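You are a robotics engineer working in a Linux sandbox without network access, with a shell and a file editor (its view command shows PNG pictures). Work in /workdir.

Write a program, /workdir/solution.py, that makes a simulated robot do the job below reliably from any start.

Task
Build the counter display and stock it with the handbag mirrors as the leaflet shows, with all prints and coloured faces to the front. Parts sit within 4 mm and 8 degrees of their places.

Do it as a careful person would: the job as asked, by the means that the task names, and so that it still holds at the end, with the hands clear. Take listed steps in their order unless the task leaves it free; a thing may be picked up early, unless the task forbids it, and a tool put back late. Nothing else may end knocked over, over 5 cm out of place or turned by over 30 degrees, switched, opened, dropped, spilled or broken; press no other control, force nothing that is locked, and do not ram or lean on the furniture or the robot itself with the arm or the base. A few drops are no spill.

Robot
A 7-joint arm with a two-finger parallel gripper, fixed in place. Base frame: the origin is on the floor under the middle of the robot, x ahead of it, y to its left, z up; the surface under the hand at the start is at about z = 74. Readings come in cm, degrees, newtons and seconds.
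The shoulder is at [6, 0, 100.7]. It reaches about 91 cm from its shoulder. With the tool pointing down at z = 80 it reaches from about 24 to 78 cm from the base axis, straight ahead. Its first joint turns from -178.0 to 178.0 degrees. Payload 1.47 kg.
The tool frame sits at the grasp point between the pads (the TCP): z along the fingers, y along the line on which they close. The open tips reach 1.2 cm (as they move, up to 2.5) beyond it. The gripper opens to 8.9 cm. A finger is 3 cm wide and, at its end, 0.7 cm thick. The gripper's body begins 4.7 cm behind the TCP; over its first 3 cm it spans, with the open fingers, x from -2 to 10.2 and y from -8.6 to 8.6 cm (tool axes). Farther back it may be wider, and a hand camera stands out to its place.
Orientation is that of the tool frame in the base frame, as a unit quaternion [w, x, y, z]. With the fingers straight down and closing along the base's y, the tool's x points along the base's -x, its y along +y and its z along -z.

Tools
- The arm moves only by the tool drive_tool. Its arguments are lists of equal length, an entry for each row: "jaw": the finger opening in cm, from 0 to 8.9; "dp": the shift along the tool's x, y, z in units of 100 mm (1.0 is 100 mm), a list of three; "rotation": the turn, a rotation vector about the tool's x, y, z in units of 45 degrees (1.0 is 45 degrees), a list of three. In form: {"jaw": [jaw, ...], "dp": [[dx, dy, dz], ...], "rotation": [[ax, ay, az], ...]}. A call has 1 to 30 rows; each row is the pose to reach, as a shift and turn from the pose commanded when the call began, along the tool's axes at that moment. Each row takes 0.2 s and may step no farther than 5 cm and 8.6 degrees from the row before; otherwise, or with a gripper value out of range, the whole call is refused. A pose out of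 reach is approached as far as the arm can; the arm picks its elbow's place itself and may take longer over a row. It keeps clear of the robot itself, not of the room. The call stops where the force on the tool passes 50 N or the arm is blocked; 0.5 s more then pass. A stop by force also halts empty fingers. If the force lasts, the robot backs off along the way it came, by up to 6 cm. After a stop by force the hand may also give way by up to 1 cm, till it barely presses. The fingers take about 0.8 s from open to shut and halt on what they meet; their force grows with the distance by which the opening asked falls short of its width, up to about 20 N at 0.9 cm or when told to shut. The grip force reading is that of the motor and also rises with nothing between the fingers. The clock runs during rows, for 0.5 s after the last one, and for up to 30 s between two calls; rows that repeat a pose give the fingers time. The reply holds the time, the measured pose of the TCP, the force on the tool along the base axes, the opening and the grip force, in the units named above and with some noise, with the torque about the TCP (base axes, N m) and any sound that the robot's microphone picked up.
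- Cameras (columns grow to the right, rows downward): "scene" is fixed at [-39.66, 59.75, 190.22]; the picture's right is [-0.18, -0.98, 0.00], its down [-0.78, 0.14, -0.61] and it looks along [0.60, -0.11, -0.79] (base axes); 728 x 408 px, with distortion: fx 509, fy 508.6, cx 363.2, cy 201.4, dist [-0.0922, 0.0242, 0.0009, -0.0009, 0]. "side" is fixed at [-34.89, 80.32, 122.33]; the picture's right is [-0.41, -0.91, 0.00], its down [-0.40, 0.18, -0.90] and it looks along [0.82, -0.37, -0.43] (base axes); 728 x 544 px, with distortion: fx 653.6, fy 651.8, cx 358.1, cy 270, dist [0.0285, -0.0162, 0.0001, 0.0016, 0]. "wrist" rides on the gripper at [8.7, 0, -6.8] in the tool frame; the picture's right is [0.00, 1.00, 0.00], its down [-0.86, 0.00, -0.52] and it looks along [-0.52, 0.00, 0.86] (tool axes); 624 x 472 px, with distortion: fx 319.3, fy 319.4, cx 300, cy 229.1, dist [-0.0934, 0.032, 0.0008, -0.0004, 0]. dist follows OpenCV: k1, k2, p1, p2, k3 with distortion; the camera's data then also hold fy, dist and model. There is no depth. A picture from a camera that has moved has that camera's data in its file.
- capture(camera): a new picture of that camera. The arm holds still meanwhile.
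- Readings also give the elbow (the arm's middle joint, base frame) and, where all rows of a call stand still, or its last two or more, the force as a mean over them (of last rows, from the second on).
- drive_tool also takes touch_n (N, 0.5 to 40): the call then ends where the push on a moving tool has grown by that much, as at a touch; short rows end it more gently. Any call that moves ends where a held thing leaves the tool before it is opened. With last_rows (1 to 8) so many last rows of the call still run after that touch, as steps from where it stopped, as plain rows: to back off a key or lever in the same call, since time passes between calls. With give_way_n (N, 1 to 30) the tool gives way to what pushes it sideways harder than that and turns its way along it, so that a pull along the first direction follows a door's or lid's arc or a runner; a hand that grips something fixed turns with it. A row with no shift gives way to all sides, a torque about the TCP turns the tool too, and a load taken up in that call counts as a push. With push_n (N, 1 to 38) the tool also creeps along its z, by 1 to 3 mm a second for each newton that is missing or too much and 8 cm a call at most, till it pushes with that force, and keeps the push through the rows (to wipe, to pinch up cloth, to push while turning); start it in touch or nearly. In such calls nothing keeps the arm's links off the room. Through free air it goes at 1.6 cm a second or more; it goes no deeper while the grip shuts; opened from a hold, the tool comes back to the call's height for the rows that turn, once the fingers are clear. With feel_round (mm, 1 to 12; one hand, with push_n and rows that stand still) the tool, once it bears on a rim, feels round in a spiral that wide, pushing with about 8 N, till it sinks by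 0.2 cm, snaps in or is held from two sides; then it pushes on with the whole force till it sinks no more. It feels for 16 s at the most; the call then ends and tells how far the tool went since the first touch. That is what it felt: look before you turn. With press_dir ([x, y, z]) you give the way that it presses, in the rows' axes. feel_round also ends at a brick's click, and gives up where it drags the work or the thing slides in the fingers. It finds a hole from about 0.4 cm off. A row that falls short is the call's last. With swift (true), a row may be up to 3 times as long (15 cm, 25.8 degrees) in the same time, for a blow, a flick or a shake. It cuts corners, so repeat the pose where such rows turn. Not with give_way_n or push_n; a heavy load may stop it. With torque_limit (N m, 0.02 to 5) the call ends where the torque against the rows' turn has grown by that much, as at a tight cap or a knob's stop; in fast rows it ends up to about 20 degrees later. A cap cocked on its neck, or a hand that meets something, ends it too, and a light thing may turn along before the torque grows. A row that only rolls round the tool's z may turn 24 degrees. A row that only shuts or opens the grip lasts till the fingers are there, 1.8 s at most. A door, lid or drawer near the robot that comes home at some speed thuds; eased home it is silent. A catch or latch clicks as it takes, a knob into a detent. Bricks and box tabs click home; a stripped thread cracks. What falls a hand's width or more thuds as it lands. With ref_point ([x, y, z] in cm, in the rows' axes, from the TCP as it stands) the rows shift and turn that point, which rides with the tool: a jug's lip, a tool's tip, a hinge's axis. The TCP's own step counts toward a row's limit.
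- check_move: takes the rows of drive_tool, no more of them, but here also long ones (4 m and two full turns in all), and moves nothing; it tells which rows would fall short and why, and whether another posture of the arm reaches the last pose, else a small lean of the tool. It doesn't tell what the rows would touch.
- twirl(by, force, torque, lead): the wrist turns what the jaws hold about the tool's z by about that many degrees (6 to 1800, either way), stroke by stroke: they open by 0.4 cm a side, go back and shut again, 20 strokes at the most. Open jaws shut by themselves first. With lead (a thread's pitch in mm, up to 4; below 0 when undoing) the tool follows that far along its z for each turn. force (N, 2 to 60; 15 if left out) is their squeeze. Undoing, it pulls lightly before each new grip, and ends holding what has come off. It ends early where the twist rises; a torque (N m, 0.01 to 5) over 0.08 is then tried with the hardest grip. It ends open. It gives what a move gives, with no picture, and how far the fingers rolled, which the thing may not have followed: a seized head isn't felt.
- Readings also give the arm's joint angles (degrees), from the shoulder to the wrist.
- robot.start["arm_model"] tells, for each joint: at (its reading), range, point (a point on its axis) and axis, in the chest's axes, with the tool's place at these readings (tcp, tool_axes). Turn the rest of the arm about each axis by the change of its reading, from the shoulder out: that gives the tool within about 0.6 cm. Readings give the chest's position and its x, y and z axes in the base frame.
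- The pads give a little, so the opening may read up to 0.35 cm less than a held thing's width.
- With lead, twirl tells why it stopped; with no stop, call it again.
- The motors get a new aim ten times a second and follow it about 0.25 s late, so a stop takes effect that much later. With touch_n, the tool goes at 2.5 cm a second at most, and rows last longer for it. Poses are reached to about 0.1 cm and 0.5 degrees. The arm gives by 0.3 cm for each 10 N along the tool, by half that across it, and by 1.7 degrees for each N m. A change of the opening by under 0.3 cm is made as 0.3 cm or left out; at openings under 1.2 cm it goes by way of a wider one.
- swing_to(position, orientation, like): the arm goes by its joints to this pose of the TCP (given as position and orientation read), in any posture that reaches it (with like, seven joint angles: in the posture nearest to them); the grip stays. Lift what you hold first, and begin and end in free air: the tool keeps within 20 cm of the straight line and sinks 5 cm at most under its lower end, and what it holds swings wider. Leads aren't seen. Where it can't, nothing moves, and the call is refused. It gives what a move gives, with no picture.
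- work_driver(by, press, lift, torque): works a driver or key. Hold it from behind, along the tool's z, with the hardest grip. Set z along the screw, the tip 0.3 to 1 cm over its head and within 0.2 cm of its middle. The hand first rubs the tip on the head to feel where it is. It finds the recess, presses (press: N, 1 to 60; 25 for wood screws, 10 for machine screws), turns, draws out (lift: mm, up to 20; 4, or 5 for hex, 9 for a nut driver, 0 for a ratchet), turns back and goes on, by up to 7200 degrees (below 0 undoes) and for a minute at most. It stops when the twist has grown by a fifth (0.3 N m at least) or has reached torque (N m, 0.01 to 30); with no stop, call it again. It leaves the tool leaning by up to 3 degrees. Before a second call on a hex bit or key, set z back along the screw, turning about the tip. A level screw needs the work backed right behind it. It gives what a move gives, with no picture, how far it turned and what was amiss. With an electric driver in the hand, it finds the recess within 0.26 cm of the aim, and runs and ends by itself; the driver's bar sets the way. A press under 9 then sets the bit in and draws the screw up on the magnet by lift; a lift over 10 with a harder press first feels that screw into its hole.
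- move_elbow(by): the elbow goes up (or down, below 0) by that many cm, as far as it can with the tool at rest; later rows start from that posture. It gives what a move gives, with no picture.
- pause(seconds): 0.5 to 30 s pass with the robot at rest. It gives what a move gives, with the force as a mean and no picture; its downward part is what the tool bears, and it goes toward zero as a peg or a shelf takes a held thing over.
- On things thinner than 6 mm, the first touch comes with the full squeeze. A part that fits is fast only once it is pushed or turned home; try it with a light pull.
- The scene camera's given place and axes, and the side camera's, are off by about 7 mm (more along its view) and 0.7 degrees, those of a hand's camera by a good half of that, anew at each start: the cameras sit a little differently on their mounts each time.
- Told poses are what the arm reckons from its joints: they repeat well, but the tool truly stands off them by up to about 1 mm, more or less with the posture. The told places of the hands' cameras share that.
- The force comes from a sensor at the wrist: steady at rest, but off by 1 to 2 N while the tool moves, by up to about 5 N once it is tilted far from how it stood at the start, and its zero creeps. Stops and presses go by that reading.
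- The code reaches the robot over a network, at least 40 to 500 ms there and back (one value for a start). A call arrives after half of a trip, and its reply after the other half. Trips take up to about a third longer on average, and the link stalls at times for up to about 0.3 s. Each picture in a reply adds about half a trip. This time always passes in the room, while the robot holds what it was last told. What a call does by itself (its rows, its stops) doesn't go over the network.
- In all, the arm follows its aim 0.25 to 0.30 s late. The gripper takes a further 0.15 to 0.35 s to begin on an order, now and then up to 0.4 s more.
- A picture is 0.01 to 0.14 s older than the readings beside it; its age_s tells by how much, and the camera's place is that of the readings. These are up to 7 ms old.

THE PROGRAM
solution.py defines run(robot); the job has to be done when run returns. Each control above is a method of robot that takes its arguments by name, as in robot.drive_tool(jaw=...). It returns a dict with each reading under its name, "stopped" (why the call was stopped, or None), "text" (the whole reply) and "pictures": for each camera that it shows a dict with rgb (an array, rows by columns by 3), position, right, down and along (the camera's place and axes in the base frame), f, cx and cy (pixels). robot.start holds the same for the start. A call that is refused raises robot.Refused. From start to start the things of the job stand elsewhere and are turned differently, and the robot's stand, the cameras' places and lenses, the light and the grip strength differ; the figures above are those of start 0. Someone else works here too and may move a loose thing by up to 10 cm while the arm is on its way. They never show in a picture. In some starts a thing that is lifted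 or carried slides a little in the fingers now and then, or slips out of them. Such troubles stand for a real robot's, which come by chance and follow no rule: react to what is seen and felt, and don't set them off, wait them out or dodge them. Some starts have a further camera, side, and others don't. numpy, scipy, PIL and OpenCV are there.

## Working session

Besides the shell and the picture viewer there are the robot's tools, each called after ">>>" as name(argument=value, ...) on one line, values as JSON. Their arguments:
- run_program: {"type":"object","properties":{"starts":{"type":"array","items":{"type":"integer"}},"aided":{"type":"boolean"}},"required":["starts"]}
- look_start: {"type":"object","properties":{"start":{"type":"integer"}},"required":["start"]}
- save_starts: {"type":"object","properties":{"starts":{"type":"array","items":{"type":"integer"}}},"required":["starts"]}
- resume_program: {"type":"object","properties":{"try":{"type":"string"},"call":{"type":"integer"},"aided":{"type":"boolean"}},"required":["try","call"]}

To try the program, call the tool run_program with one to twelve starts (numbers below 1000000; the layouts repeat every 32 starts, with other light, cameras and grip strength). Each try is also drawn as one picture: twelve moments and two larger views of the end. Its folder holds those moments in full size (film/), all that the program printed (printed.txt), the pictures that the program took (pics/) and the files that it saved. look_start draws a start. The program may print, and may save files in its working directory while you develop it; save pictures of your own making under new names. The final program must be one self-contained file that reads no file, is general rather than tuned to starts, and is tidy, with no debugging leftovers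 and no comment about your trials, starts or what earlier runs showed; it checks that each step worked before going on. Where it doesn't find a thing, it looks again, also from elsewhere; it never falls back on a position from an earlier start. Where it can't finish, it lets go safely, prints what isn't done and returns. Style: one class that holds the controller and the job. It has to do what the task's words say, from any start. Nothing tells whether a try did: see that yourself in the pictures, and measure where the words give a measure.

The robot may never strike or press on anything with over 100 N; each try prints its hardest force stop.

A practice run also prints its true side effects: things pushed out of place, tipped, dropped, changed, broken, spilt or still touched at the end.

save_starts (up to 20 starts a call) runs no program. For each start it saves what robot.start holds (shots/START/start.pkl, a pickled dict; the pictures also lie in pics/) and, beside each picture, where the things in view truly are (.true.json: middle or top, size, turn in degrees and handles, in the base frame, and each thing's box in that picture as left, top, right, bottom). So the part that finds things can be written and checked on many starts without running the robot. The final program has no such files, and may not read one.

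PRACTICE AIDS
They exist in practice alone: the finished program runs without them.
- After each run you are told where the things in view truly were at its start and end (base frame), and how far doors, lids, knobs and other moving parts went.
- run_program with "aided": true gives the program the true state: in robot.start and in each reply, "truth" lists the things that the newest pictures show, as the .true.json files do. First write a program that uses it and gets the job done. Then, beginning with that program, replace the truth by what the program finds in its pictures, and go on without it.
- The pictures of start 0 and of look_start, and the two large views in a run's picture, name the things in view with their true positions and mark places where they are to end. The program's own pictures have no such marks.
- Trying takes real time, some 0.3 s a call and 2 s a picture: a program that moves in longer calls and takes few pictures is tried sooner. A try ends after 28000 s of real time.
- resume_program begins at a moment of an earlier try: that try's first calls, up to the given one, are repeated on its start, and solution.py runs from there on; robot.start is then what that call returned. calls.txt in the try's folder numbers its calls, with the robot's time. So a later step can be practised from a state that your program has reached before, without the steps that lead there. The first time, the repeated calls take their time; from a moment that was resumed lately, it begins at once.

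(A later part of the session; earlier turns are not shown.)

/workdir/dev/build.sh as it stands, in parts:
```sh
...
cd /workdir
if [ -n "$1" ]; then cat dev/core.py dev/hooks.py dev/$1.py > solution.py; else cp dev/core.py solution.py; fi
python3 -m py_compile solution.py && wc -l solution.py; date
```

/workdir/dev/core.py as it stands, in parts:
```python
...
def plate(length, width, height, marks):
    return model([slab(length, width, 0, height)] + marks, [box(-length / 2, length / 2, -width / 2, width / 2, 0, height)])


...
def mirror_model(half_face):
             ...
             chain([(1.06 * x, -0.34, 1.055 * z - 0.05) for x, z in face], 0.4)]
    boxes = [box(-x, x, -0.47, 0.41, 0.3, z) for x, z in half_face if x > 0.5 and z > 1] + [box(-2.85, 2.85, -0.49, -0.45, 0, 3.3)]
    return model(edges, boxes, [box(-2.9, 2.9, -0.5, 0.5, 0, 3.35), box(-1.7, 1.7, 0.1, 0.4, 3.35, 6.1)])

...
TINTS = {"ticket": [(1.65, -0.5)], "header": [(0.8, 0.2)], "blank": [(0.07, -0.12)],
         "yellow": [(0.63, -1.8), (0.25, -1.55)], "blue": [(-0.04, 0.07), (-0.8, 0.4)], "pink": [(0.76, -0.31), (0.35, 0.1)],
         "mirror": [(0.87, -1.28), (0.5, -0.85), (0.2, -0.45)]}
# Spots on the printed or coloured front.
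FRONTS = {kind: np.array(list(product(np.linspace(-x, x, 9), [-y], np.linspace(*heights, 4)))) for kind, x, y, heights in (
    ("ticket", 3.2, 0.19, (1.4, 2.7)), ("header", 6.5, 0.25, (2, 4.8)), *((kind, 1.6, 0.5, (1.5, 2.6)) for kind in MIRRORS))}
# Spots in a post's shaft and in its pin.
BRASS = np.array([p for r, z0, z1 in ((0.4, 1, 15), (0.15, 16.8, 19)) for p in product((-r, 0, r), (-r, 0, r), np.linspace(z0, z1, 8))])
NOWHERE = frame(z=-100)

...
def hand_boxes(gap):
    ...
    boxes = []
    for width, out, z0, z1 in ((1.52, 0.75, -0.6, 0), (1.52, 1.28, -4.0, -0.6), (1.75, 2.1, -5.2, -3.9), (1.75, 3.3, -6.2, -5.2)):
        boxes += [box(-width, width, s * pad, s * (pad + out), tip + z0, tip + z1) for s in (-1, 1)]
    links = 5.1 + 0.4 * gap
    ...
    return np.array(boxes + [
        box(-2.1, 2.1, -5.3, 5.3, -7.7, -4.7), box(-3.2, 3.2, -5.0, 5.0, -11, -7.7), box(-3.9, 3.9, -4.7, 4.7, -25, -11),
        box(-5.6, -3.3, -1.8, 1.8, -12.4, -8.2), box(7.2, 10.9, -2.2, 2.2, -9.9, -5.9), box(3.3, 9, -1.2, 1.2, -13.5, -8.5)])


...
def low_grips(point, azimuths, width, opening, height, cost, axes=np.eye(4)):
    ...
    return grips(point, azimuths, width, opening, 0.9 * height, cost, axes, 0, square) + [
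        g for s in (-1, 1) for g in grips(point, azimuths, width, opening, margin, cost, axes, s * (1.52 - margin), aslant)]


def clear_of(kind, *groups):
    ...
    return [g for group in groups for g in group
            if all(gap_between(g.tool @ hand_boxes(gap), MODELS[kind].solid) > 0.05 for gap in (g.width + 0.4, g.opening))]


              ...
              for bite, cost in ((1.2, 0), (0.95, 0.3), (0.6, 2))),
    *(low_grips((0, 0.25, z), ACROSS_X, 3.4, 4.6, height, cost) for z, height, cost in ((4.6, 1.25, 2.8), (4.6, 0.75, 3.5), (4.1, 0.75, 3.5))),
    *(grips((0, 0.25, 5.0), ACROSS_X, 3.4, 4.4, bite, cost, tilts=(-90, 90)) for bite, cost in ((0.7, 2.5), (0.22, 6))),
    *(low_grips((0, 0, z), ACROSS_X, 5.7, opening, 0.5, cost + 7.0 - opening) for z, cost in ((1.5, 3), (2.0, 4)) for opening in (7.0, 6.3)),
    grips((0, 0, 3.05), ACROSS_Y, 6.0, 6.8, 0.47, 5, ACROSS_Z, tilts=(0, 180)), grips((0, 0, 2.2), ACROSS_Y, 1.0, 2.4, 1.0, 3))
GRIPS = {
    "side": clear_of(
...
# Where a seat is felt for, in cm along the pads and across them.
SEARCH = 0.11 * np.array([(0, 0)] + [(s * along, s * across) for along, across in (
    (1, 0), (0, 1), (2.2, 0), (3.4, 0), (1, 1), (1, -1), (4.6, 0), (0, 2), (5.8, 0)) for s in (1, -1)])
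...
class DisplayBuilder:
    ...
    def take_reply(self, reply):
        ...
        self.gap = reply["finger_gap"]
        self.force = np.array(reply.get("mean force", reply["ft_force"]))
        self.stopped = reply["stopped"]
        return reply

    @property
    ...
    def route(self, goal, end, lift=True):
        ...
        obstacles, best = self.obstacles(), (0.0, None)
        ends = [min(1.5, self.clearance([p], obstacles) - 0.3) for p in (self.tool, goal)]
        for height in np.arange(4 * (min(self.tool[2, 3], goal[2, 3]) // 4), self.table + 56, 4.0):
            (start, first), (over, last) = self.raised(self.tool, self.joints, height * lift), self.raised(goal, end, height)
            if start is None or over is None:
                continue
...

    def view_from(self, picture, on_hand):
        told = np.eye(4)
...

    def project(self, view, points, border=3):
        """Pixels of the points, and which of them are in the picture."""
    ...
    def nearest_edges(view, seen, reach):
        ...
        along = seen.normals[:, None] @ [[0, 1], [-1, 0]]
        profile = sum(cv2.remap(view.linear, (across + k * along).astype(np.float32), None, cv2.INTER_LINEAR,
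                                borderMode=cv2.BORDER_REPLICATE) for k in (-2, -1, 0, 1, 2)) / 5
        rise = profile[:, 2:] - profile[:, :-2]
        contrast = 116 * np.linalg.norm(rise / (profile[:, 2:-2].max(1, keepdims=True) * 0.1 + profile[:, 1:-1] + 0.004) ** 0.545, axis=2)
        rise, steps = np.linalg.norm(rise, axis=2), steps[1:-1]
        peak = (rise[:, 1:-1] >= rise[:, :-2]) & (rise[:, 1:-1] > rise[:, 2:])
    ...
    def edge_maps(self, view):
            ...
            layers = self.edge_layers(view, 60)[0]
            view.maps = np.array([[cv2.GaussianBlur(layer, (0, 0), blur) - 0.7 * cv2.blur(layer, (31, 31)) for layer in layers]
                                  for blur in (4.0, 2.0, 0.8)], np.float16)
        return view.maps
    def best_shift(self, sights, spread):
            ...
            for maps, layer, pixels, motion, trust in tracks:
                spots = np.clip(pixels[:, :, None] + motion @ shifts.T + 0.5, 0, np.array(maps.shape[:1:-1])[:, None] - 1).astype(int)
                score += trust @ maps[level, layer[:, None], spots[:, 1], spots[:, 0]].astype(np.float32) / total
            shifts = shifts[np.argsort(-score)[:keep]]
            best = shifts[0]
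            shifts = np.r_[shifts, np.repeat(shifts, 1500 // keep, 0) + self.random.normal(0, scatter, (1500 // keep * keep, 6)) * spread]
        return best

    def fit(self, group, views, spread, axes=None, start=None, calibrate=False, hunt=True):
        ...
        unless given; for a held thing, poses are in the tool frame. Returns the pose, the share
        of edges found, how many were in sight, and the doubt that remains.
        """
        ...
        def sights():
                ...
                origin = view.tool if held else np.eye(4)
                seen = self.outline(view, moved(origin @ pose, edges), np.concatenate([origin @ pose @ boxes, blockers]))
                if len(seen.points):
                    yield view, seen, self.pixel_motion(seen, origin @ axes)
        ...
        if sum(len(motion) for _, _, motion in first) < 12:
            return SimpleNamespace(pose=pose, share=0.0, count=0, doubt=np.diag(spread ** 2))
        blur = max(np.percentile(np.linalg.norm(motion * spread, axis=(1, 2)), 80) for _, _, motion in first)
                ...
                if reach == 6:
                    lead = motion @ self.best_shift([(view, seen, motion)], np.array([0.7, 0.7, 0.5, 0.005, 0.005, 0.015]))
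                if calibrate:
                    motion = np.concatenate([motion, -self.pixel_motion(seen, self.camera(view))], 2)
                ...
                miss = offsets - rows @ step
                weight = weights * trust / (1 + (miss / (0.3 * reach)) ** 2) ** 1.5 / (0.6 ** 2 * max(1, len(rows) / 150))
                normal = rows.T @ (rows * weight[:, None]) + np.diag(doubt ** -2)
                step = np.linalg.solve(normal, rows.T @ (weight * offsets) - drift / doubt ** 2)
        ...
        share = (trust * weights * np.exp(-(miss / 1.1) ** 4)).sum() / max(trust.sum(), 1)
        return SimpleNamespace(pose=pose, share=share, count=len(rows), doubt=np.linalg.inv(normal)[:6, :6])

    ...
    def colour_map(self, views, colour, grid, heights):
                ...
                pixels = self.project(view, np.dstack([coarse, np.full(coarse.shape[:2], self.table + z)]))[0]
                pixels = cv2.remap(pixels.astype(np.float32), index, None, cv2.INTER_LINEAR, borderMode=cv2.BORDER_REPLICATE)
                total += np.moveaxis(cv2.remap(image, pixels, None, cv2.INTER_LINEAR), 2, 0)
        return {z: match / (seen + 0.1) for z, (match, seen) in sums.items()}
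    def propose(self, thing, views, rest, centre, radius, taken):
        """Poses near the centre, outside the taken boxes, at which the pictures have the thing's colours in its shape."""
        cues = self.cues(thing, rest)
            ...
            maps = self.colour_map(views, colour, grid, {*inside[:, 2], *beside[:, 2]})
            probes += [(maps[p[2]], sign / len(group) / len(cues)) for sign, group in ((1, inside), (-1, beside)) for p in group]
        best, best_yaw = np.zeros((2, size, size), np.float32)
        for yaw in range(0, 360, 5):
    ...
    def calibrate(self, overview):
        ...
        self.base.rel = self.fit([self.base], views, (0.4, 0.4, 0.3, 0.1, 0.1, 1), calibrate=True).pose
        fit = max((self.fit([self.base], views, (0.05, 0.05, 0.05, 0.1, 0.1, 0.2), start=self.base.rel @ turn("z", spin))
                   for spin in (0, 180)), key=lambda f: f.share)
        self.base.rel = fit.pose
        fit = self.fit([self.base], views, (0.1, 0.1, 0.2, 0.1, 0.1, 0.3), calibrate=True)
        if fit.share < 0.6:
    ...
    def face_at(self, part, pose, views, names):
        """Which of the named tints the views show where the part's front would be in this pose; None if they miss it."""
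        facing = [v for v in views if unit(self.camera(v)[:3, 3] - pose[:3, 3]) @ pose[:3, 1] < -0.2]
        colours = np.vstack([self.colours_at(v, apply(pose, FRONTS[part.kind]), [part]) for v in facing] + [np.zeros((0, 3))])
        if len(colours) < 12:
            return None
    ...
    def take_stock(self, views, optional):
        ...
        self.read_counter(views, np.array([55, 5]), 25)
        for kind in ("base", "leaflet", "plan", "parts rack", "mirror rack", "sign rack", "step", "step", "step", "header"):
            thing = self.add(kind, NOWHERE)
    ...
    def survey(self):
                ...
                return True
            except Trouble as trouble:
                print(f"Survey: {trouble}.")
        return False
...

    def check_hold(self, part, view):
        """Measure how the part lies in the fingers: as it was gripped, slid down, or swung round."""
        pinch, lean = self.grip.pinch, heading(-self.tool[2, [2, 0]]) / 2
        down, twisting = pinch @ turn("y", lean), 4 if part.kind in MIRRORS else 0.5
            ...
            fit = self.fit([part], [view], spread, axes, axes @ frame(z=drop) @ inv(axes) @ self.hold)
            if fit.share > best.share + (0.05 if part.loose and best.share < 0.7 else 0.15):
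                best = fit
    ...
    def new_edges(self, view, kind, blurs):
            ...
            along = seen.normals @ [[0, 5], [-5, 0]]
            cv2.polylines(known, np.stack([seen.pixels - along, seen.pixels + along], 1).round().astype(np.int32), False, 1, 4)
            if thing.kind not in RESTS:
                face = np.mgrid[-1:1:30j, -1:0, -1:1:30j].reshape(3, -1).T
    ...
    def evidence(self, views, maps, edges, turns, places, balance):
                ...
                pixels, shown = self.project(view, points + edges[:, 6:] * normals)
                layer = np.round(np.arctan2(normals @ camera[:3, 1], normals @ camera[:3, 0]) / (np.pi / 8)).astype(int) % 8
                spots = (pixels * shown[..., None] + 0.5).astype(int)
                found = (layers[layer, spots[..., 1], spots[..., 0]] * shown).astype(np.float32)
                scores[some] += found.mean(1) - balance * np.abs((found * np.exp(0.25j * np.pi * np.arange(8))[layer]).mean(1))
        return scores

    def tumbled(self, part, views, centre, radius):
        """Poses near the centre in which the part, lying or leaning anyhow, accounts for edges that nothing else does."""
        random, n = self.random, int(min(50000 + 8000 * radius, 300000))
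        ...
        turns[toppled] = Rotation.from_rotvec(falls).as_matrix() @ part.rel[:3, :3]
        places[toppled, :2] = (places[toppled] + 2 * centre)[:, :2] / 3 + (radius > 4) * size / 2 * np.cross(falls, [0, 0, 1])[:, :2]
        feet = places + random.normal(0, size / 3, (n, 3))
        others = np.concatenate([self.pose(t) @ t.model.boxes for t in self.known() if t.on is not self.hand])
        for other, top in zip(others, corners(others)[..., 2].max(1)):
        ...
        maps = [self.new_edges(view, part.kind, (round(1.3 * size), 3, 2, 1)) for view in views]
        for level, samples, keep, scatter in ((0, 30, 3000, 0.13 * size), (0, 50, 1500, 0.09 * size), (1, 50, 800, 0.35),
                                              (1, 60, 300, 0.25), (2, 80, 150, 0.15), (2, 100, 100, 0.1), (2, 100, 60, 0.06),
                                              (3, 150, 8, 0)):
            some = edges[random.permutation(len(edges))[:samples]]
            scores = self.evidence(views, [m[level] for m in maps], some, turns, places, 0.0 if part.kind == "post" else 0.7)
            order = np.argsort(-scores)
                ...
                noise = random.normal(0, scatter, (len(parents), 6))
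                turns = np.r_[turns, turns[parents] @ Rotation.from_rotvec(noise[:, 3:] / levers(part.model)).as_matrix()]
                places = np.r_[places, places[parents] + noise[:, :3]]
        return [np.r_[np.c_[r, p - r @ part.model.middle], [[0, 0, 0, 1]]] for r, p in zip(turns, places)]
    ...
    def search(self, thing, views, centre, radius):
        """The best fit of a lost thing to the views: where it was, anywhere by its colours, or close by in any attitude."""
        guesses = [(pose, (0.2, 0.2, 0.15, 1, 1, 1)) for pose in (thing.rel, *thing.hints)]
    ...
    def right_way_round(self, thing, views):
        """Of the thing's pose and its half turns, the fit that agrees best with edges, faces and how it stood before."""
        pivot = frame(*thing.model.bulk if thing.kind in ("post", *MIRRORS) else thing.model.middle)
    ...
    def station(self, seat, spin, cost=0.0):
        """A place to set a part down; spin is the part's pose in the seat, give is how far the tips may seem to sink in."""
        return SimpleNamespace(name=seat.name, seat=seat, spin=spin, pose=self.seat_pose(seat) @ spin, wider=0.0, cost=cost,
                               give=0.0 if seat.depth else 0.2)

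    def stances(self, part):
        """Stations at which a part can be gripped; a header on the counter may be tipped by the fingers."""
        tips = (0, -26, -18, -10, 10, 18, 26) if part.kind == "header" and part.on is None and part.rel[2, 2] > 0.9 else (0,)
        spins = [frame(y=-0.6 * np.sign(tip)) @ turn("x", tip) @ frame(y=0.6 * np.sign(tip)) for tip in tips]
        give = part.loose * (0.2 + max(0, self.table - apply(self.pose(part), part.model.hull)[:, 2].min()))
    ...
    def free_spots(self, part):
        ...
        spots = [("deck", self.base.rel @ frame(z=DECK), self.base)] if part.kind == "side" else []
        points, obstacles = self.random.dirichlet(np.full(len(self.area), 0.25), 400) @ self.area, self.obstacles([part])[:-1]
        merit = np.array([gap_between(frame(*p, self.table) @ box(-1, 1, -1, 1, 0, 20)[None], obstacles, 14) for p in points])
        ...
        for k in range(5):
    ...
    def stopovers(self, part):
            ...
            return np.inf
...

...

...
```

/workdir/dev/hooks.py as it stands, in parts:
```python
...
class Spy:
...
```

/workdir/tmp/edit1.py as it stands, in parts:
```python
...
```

```bash
cd /workdir && cp dev/core.py dev/core_026.py && cat > tmp/wrap.py <<'EOF'
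s=open('dev/core.py').read()
def rep(a,b):
    global s
    assert s.count(a)==1,(s.count(a),a)
    s=s.replace(a,b)
rep('''+ marks, [box(-length / 2, length / 2, -width / 2, width / 2, 0, height)])''','''+ marks,
                 [box(-length / 2, length / 2, -width / 2, width / 2, 0, height)])''')
rep('''if x > 0.5 and z > 1] + [box(-2.85, 2.85, -0.49, -0.45, 0, 3.3)]''','''if x > 0.5 and z > 1]
    boxes += [box(-2.85, 2.85, -0.49, -0.45, 0, 3.3)]''')
rep('''(-0.8, 0.4)], "pink": [(0.76, -0.31), (0.35, 0.1)],
         "mirror"''','''(-0.8, 0.4)],
         "pink": [(0.76, -0.31), (0.35, 0.1)], "mirror"''')
rep('''np.linspace(*heights, 4)))) for kind, x, y, heights in (
    ("ticket", 3.2, 0.19, (1.4, 2.7)), ("header", 6.5, 0.25, (2, 4.8)), *((kind, 1.6, 0.5, (1.5, 2.6)) for kind in MIRRORS))}''','''np.linspace(*heights, 4))))
          for kind, x, y, heights in (("ticket", 3.2, 0.19, (1.4, 2.7)), ("header", 6.5, 0.25, (2, 4.8)),
                                      *((kind, 1.6, 0.5, (1.5, 2.6)) for kind in MIRRORS))}''')
rep('''(0.15, 16.8, 19)) for p in product(''','''(0.15, 16.8, 19))
                  for p in product(''')
rep('''(1.52, 1.28, -4.0, -0.6), (1.75, 2.1''','''(1.52, 1.28, -4.0, -0.6),
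                               (1.75, 2.1''')
rep('''-11, -7.7), box(-3.9, 3.9, -4.7, 4.7, -25, -11),
        box(-5.6, -3.3, -1.8, 1.8, -12.4, -8.2), box(7.2''','''-11, -7.7),
        box(-3.9, 3.9, -4.7, 4.7, -25, -11), box(-5.6, -3.3, -1.8, 1.8, -12.4, -8.2),
        box(7.2''')
rep('''        g for s in (-1, 1) for g in grips(''','''        g for s in (-1, 1)
        for g in grips(''')
rep('''> 0.05 for gap in (g.width''','''> 0.05
                   for gap in (g.width''')
rep('''4.6, height, cost) for z, height''','''4.6, height, cost)
      for z, height''')
rep('''cost + 7.0 - opening) for z, cost''','''cost + 7.0 - opening)
      for z, cost''')
rep('''tilts=(0, 180)), grips((0, 0, 2.2)''','''tilts=(0, 180)),
    grips((0, 0, 2.2)''')
rep('''            (start, first), (over, last) = self.raised(self.tool, self.joints, height * lift), self.raised(goal, end, height)
''','''            start, first = self.raised(self.tool, self.joints, height * lift)
            over, last = self.raised(goal, end, height)
''')
rep('''        contrast = 116 * np.linalg.norm(rise / (profile[:, 2:-2].max(1, keepdims=True) * 0.1 + profile[:, 1:-1] + 0.004) ** 0.545, axis=2)
''','''        level = profile[:, 2:-2].max(1, keepdims=True) * 0.1 + profile[:, 1:-1] + 0.004
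        contrast = 116 * np.linalg.norm(rise / level ** 0.545, axis=2)
''')
rep('''cv2.blur(layer, (31, 31)) for layer in layers]
                                  for blur''','''cv2.blur(layer, (31, 31))
                                   for layer in layers] for blur''')
rep('''                spots = np.clip(pixels[:, :, None] + motion @ shifts.T + 0.5, 0, np.array(maps.shape[:1:-1])[:, None] - 1).astype(int)
''','''                limits = np.array(maps.shape[:1:-1])[:, None] - 1
                spots = np.clip(pixels[:, :, None] + motion @ shifts.T + 0.5, 0, limits).astype(int)
''')
rep('''            best = shifts[0]
            shifts = np.r_[shifts, np.repeat(shifts, 1500 // keep, 0) + self.random.normal(0, scatter, (1500 // keep * keep, 6)) * spread]
''','''            best, copies = shifts[0], np.repeat(shifts, 1500 // keep, 0)
            shifts = np.r_[shifts, copies + self.random.normal(0, scatter, copies.shape) * spread]
''')
rep('''                seen = self.outline(view, moved(origin @ pose, edges), np.concatenate([origin @ pose @ boxes, blockers]))
''','''                place = origin @ pose
                seen = self.outline(view, moved(place, edges), np.concatenate([place @ boxes, blockers]))
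''')
rep('''                    lead = motion @ self.best_shift([(view, seen, motion)], np.array([0.7, 0.7, 0.5, 0.005, 0.005, 0.015]))
''','''                    slack = np.array([0.7, 0.7, 0.5, 0.005, 0.005, 0.015])
                    lead = motion @ self.best_shift([(view, seen, motion)], slack)
''')
rep('''** 1.5 / (0.6 ** 2 * max(1, len(rows) / 150))
''','''** 1.5
                weight /= 0.6 ** 2 * max(1, len(rows) / 150)
''')
rep('''None, cv2.INTER_LINEAR, borderMode=cv2.BORDER_REPLICATE)
                total''','''None, cv2.INTER_LINEAR,
                                   borderMode=cv2.BORDER_REPLICATE)
                total''')
rep('''Poses near the centre, outside the taken boxes, at which the pictures have the thing's colours in its shape.''','''Poses near the centre, outside the taken boxes, where the pictures have the thing's colours and shape.''')
rep('''/ len(cues)) for sign, group''','''/ len(cues))
                       for sign, group''')
rep('''        fit = max((self.fit([self.base], views, (0.05, 0.05, 0.05, 0.1, 0.1, 0.2), start=self.base.rel @ turn("z", spin))
                   for spin in (0, 180)), key=lambda f: f.share)
        self.base.rel = fit.pose
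''','''        fits = [self.fit([self.base], views, (0.05, 0.05, 0.05, 0.1, 0.1, 0.2), start=self.base.rel @ turn("z", spin))
                for spin in (0, 180)]
        self.base.rel = max(fits, key=lambda f: f.share).pose
''')
rep('''Which of the named tints the views show where the part's front would be in this pose; None if they miss it.''','''The named tint that the views show where the part's front would be in this pose; None if they miss it.''')
rep('''        colours = np.vstack([self.colours_at(v, apply(pose, FRONTS[part.kind]), [part]) for v in facing] + [np.zeros((0, 3))])
''','''        spots = apply(pose, FRONTS[part.kind])
        colours = np.vstack([self.colours_at(v, spots, [part]) for v in facing] + [np.zeros((0, 3))])
''')
rep('''"sign rack", "step", "step", "step", "header"):''','''"sign rack", *["step"] * 3, "header"):''')
rep('''            cv2.polylines(known, np.stack([seen.pixels - along, seen.pixels + along], 1).round().astype(np.int32), False, 1, 4)
''','''            dashes = np.stack([seen.pixels - along, seen.pixels + along], 1)
            cv2.polylines(known, dashes.round().astype(np.int32), False, 1, 4)
''')
rep('''                layer = np.round(np.arctan2(normals @ camera[:3, 1], normals @ camera[:3, 0]) / (np.pi / 8)).astype(int) % 8
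''','''                angles = np.arctan2(normals @ camera[:3, 1], normals @ camera[:3, 0])
                layer = np.round(angles / (np.pi / 8)).astype(int) % 8
''')
rep('''                scores[some] += found.mean(1) - balance * np.abs((found * np.exp(0.25j * np.pi * np.arange(8))[layer]).mean(1))
''','''                one_way = np.abs((found * np.exp(0.25j * np.pi * np.arange(8))[layer]).mean(1))
                scores[some] += found.mean(1) - balance * one_way
''')
rep('''Poses near the centre in which the part, lying or leaning anyhow, accounts for edges that nothing else does.''','''Poses near the centre in which the part, lying or leaning anyhow, explains edges that nothing else does.''')
rep('''        places[toppled, :2] = (places[toppled] + 2 * centre)[:, :2] / 3 + (radius > 4) * size / 2 * np.cross(falls, [0, 0, 1])[:, :2]
''','''        places[toppled, :2] = (places[toppled] + 2 * centre)[:, :2] / 3
        places[toppled, :2] += (radius > 4) * size / 2 * np.cross(falls, [0, 0, 1])[:, :2]
''')
rep('''        for level, samples, keep, scatter in ((0, 30, 3000, 0.13 * size), (0, 50, 1500, 0.09 * size), (1, 50, 800, 0.35),
                                              (1, 60, 300, 0.25), (2, 80, 150, 0.15), (2, 100, 100, 0.1), (2, 100, 60, 0.06),
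                                              (3, 150, 8, 0)):
''','''        balance = 0.0 if part.kind == "post" else 0.7
        for level, samples, keep, scatter in (
                (0, 30, 3000, 0.13 * size), (0, 50, 1500, 0.09 * size), (1, 50, 800, 0.35), (1, 60, 300, 0.25),
                (2, 80, 150, 0.15), (2, 100, 100, 0.1), (2, 100, 60, 0.06), (3, 150, 8, 0)):
''')
rep('''some, turns, places, 0.0 if part.kind == "post" else 0.7)''','''some, turns, places, balance)''')
rep('''                turns = np.r_[turns, turns[parents] @ Rotation.from_rotvec(noise[:, 3:] / levers(part.model)).as_matrix()]
''','''                nudges = Rotation.from_rotvec(noise[:, 3:] / levers(part.model)).as_matrix()
                turns = np.r_[turns, turns[parents] @ nudges]
''')
rep('''The best fit of a lost thing to the views: where it was, anywhere by its colours, or close by in any attitude.''','''The best fit of a lost thing: where it was, anywhere by its colours, or close by in any attitude.''')
rep('''Of the thing's pose and its half turns, the fit that agrees best with edges, faces and how it stood before.''','''Of the thing's pose and its half turns, the fit that agrees best with edges, faces and how it stood.''')
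rep('''A place to set a part down; spin is the part's pose in the seat, give is how far the tips may seem to sink in.''','''A place to set a part down; spin is its pose in the seat, give is how far the tips may seem to sink in.''')
rep('''@ spin, wider=0.0, cost=cost,
                               give''','''@ spin, wider=0.0,
                               cost=cost, give''')
rep('''        tips = (0, -26, -18, -10, 10, 18, 26) if part.kind == "header" and part.on is None and part.rel[2, 2] > 0.9 else (0,)
''','''        tippable = part.kind == "header" and part.on is None and part.rel[2, 2] > 0.9
        tips = (0, -26, -18, -10, 10, 18, 26) if tippable else (0,)
''')
rep('''        points, obstacles = self.random.dirichlet(np.full(len(self.area), 0.25), 400) @ self.area, self.obstacles([part])[:-1]
        merit = np.array([gap_between(frame(*p, self.table) @ box(-1, 1, -1, 1, 0, 20)[None], obstacles, 14) for p in points])
''','''        points = self.random.dirichlet(np.full(len(self.area), 0.25), 400) @ self.area
        column, obstacles = box(-1, 1, -1, 1, 0, 20)[None], self.obstacles([part])[:-1]
        merit = np.array([gap_between(frame(*p, self.table) @ column, obstacles, 14) for p in points])
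''')
rep('''                    slot = seat(f"slot {k}", rack, rel, rack.model.hull[:, 2].max() - apply(rel, part.model.hull)[:, 2].min())
''','''                    depth = rack.model.hull[:, 2].max() - apply(rel, part.model.hull)[:, 2].min()
                    slot = seat(f"slot {k}", rack, rel, depth)
''')
rep('''                station = self.station(ground, turn("z", yaw) @ rest, 10 if rest is as_it_is else 0.5 * extent[2] / extent[:2].min())
''','''                cost = 10 if rest is as_it_is else 0.5 * extent[2] / extent[:2].min()
                station = self.station(ground, turn("z", yaw) @ rest, cost)
''')
rep('''        if self.link_clearance([joints], obstacles) < 0.5 or self.posture(back if station.seat is None else over) is None:
''','''        entry = back if station.seat is None else over
        if self.link_clearance([joints], obstacles) < 0.5 or self.posture(entry) is None:
''')
rep('''for hand in hands]).T + [[s.pose[2, 3] + s.give] for s in stations]
''','''for hand in hands]).T
        lowest += [[s.pose[2, 3] + s.give] for s in stations]
''')
rep('''                costs[s, g], settled[s, g] = rough[s, g] + self.station_cost(part, stations[s], grips[g], obstacles), True
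''','''                costs[s, g] = rough[s, g] + self.station_cost(part, stations[s], grips[g], obstacles)
                settled[s, g] = True
''')
rep('''Tool pose at which the shut fingers rest on the part, and the shift that takes it best into the open; or None.''','''Tool pose at which the shut fingers rest on the part, and the shift that takes it into the open; or None.''')
rep('''for tool in tools if self.clearance([tool, tool @''','''for tool in tools
                    if self.clearance([tool, tool @''')
rep('''obstacles, 0) > 0.2 and self.inverse(end, joints) is not None:''','''obstacles, 0) > 0.2 and \\
                    self.inverse(end, joints) is not None:''')
rep('''            raise NoWay(f"the {part.kind} is out of reach") if free else Trouble(f"the fingers met something beside the {part.kind}")
''','''            if free:
                raise NoWay(f"the {part.kind} is out of reach")
            raise Trouble(f"the fingers met something beside the {part.kind}")
''')
rep('''Feel for the ground under a low grip; the pose from which the tips, which grow as they shut, just reach it.''','''Feel for the ground under a low grip; the pose from which the tips, growing as they shut, just reach it.''')
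rep('''            distance, angle = min((apart(turn("z", a), offset) for a in SYMMETRY.get(seat.kind, [0])), key=lambda d: d[1])
''','''            misses = [apart(turn("z", a), offset) for a in SYMMETRY.get(seat.kind, [0])]
            distance, angle = min(misses, key=lambda miss: miss[1])
''')
rep('''Make the move; if it goes wrong, that grip and its like are less likely to be chosen again at that station.''','''Make the move; if it goes wrong, that grip and its like are less likely to be chosen there again.''')
rep('''Move a part towards the seat, else look for one again, else slide one free; False if none of that can be done.''','''Move a part towards the seat, else look for one again, else slide one free; False if nothing can be done.''')
rep('''"drag"] < 4 and (way :=''','''"drag"] < 4 and \\
                    (way :=''')
rep('''if part is not None and (part.kind in FRONTS):''','''if part is not None and part.kind in FRONTS:''')

# behaviour
rep('''        ends = [min(1.5, self.clearance([p], obstacles) - 0.3) for p in (self.tool, goal)]
''','''        ends = [min(1.5, gap - 0.3, 0.4 * gap) for gap in (self.clearance([p], obstacles) for p in (self.tool, goal))]
''')
rep('''    def check_hold(self, part, view):
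        """Measure how the part lies in the fingers: as it was gripped, slid down, or swung round."""
''','''    def check_hold(self, part, view, margin=0.15):
        """Measure how the part lies in the fingers: as gripped or, if that fits better by the margin, slid or swung."""
''')
rep('''(0.05 if part.loose and best.share < 0.7 else 0.15):''','''(min(margin, 0.05) if part.loose and best.share < 0.7 else margin):''')
rep('''        def look():
            view = self.snap()''','''        def look(missed=False):
            view = self.snap()''')
rep('''            self.check_hold(part, view)

''','''            self.check_hold(part, view, 0.02 if missed else 0.15)

''')
rep('''        for offset in SEARCH:
            look()
''','''        for misses, offset in enumerate(SEARCH):
            look(misses % 8 == 1)
''')
rep('''np.array([(0, 0)] + [(s * along''','''np.array([(0, 0)] * 2 + [(s * along''')
rep('''            except Trouble as trouble:
                print(f"Survey''','''            except (Trouble, self.robot.Refused) as trouble:
                print(f"Survey''')
open('dev/core.py','w').write(s)
EOF
python3 tmp/wrap.py && awk 'length>120 {print NR": "length": "$0}' dev/core.py; wc -l dev/core.py
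```

```text
1803 dev/core.py
```

```bash
cd /workdir && cat > tmp/w2.py <<'EOF'
s=open('dev/core.py').read()
def rep(a,b):
    global s
    assert s.count(a)==1,(s.count(a),a)
    s=s.replace(a,b)
rep('def look(missed=False):','def look(margin=0.15):')
rep('self.check_hold(part, view, 0.02 if missed else 0.15)','self.check_hold(part, view, margin)')
rep('look(misses % 8 == 1)','look(0.02 if misses == 1 else 0.15)')
rep('''"""Carry the part over its seat and lower it till it stands."""''','''"""Carry the part over its seat and lower it till it stands.

        After a first miss even a slight slide in the fingers is believed; then the seat is felt for all round.
        """''')
open('dev/core.py','w').write(s)
EOF
python3 tmp/w2.py && cat > tmp/unused.py <<'EOF'
import ast,collections,re
src=open('/workdir/dev/core.py').read(); t=ast.parse(src)
words=collections.Counter(re.findall(r'[A-Za-z_]\w*',src))
for n in ast.walk(t):
    if isinstance(n,(ast.FunctionDef,ast.ClassDef)) and words[n.name]<2: print('unused def',n.name)
    if isinstance(n,ast.FunctionDef):
        st={x.id for x in ast.walk(n) if isinstance(x,ast.Name) and isinstance(x.ctx,ast.Store)}|{a.arg for a in n.args.args}
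        ld={x.id for x in ast.walk(n) if isinstance(x,ast.Name) and isinstance(x.ctx,ast.Load)}
        u=st-ld-{'_','self'}
        if u: print(n.name,u)
for n in t.body:
    if isinstance(n,ast.Assign):
        for x in ast.walk(n.targets[0]):
            if isinstance(x,ast.Name) and words[x.id]<2: print('unused const',x.id)
    if isinstance(n,(ast.Import,ast.ImportFrom)):
        for a in n.names:
            if words[(a.asname or a.name)]<2: print('unused import',a.name)
attrs=collections.Counter(x.attr for x in ast.walk(t) if isinstance(x,ast.Attribute) and isinstance(x.ctx,ast.Load))
for x in ast.walk(t):
    if isinstance(x,ast.Attribute) and isinstance(x.ctx,ast.Store) and not attrs[x.attr]: print('attr never read',x.attr)
    if isinstance(x,ast.Call) and getattr(x.func,'id','')=='SimpleNamespace':
        for k in x.keywords:
            if not attrs[k.arg]: print('ns field never read',k.arg)
EOF
python3 tmp/unused.py; grep -n "#" dev/core.py | cut -c1-150; grep -n "snap(" dev/core.py | head -20; cd dev && python3 t_route.py | head -8
```

```text
unused def __init__
colour_map {'total'}
attr never read force
ns field never read doubt
ns field never read doubt
21:# ---------------------------------------------------------------- poses and boxes
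132:# ---------------------------------------------------------------- models
133:# An edge sample is a row of point, tangent and radius; the radius is 0 on a sharp edge and,
134:# on a round bar, the signed distance from its axis to the outline.
264:# What the racks hold at first; the mirrors' colours and the side that they face are read later.
273:# Mean log red / green and log blue / green of the fronts, and of the blank and mirror backs:
274:# first as they stand in their racks, then as they lie in the open.
278:# Spots on the printed or coloured front.
282:# Spots in a post's shaft and in its pin.
293:# The ways in which each thing can rest on level ground.
299:# Ranges of log brightness, log red / green and log blue / green, all taken against the counter.
305:# The colours by which each thing is looked for, and which of its boxes have them.
325:# ---------------------------------------------------------------- the hand and its grips
327:# The places of the hand camera and of the arm's flange on the tool, and the mast on the robot's stand.
417:# ---------------------------------------------------------------- the job
419:# How deep each part goes into its seat, and the turns about z that leave it as it was.
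422:# The leaflet's rows from the top, left to right as seen from the front.
424:# Middle and radius of the stretch of counter that is searched.
427:# How far each joint sweeps the hand, against the first.
429:# Where a seat is felt for, in cm along the pads and across them.
465:    # ------------------------------------------------------------ the things
508:    # ------------------------------------------------------------ kinematics
561:    # ------------------------------------------------------------ moving
709:    # ------------------------------------------------------------ pictures and model fitting
900:    # ------------------------------------------------------------ finding things
1127:    # ------------------------------------------------------------ keeping track
1173:    # ------------------------------------------------------------ looking for what is lost
1377:    # ------------------------------------------------------------ planning a move
1551:    # ------------------------------------------------------------ taking and placing
1739:    # ------------------------------------------------------------ the whole job
722:    def snap(self, camera="wrist"):
909:                views.append(self.snap())
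910:        return views or [self.snap()]
923:                        return self.snap()
1558:            self.track(part, self.snap(), shaded)
1585:        view = self.snap()
1626:            view = self.snap()
1665:        self.track(part, self.snap())
joints [  62.36   35.38   -0.03   73.98   -0.13   70.7  -148.89] [35.6  56.41 92.8 ]
0 ok [ 57.36  29.28 112.  ] [  29.4    50.21    0.11   43.37    0.46   86.46 -103.42]
30 ok [ 52.12  26.31 120.  ] [  29.4    50.27    0.1    43.25    0.43   86.59 -133.42]
60 ok [ 52.12  26.28 120.  ] [  29.34   50.35    0.27   43.1     0.24   86.7  -163.36]
90 ok [ 57.36  29.21 112.  ] [ 31.87  50.42  -5.82  43.13   4.86  86.77 165.  ]
120 ok [ 52.15  26.25 120.  ] [ 29.44  50.28   0.06  43.23   0.26  86.61 136.61]
150 ok [ 52.18  26.24 120.  ] [ 29.45  50.23   0.05  43.34   0.22  86.49 106.61]
180 ok [ 57.43  29.21 112.  ] [29.45 50.16  0.05 43.47  0.22 86.35 76.61]
```

```bash
cd /workdir && cat > tmp/w3.py <<'EOF'
s=open('dev/core.py').read()
def rep(a,b):
    global s
    assert s.count(a)==1,(s.count(a),a)
    s=s.replace(a,b)
a=s.index('    def view_from(self'); b=s.index('    def project(self')
s=s[:a]+'''    def snap(self):
        """A picture of the hand camera, whose told place also gives the finest reading of the tool's pose."""
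        picture, told = self.robot.capture(camera="wrist")["pictures"]["wrist"], np.eye(4)
        u, _, vt = np.linalg.svd(np.array([picture["right"], picture["down"], picture["along"]]).T)
        told[:3] = np.c_[u @ vt, picture["position"]]
        self.hand.rel = told @ inv(MOUNT)
        rgb = np.asarray(picture["rgb"])
        return SimpleNamespace(
            rgb=rgb, linear=cv2.GaussianBlur((rgb.astype(np.float32) / 255) ** 2.2, (0, 0), 0.65), told=told,
            tool=self.tool, gap=self.gap, focal=np.array([picture["f"], picture.get("fy", picture["f"])]),
            centre=np.array([picture["cx"], picture["cy"]]), dist=picture.get("dist", np.zeros(5)), maps=None)

    def camera(self, view):
        return view.told @ self.mount_error

'''+s[b:]
rep('''        self.force = np.array(reply.get("mean force", reply["ft_force"]))
        self.stopped = reply["stopped"]
        return reply
''','''        self.stopped = reply["stopped"]
''')
rep('''share=0.0, count=0, doubt=np.diag(spread ** 2))''','''share=0.0, count=0)''')
rep('''count=len(rows), doubt=np.linalg.inv(normal)[:6, :6])''','''count=len(rows))''')
rep('''        of edges found, how many were in sight, and the doubt that remains.''','''        of edges found, and how many were in sight.''')
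open('dev/core.py','w').write(s)

s=open('dev/hooks.py').read()
rep('''    def swing_to(s, **k):''','''    def capture(s, **k):
        s._b.shot = s._r.capture(**k); return s._b.shot
    def swing_to(s, **k):''')
rep('''        self.last = r
''','''        self.last = r; self.force = np.array(r.get("mean force", r["ft_force"]))
''')
rep('''    def snap(self, camera='wrist'):
        rep = self.robot.capture(camera=camera)
        v = self.view_from(rep['pictures'][camera], camera == 'wrist'); self.hand.rel = v.tool; v.n''','''    def snap(self):
        v = super().snap(); rep = self.shot; v.n''')
rep(''' sd {np.round(np.sqrt(np.diag(r.doubt))/[1,1,1,DEG,DEG,DEG],2).tolist()}''','')
open('dev/hooks.py','w').write(s)
EOF
python3 tmp/w3.py && grep -n "on_hand\|view_from\|take_reply" dev/core.py | cut -c1-140; python3 tmp/unused.py; awk 'length>120' dev/core.py; dev/build.sh; cmp solution.py dev/core.py && echo clean
```

```text
455:        self.take_reply(robot.start)
563:    def take_reply(self, reply):
579:            self.take_reply(self.robot.drive_tool(
677:                self.take_reply(self.robot.swing_to(position=pose[:3, 3].tolist(), orientation=[w, x, y, z],
1342:        self.take_reply(self.robot.pause(seconds=2))
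unused def __init__
colour_map {'total'}
1800 solution.py
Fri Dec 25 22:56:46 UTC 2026
clean
```

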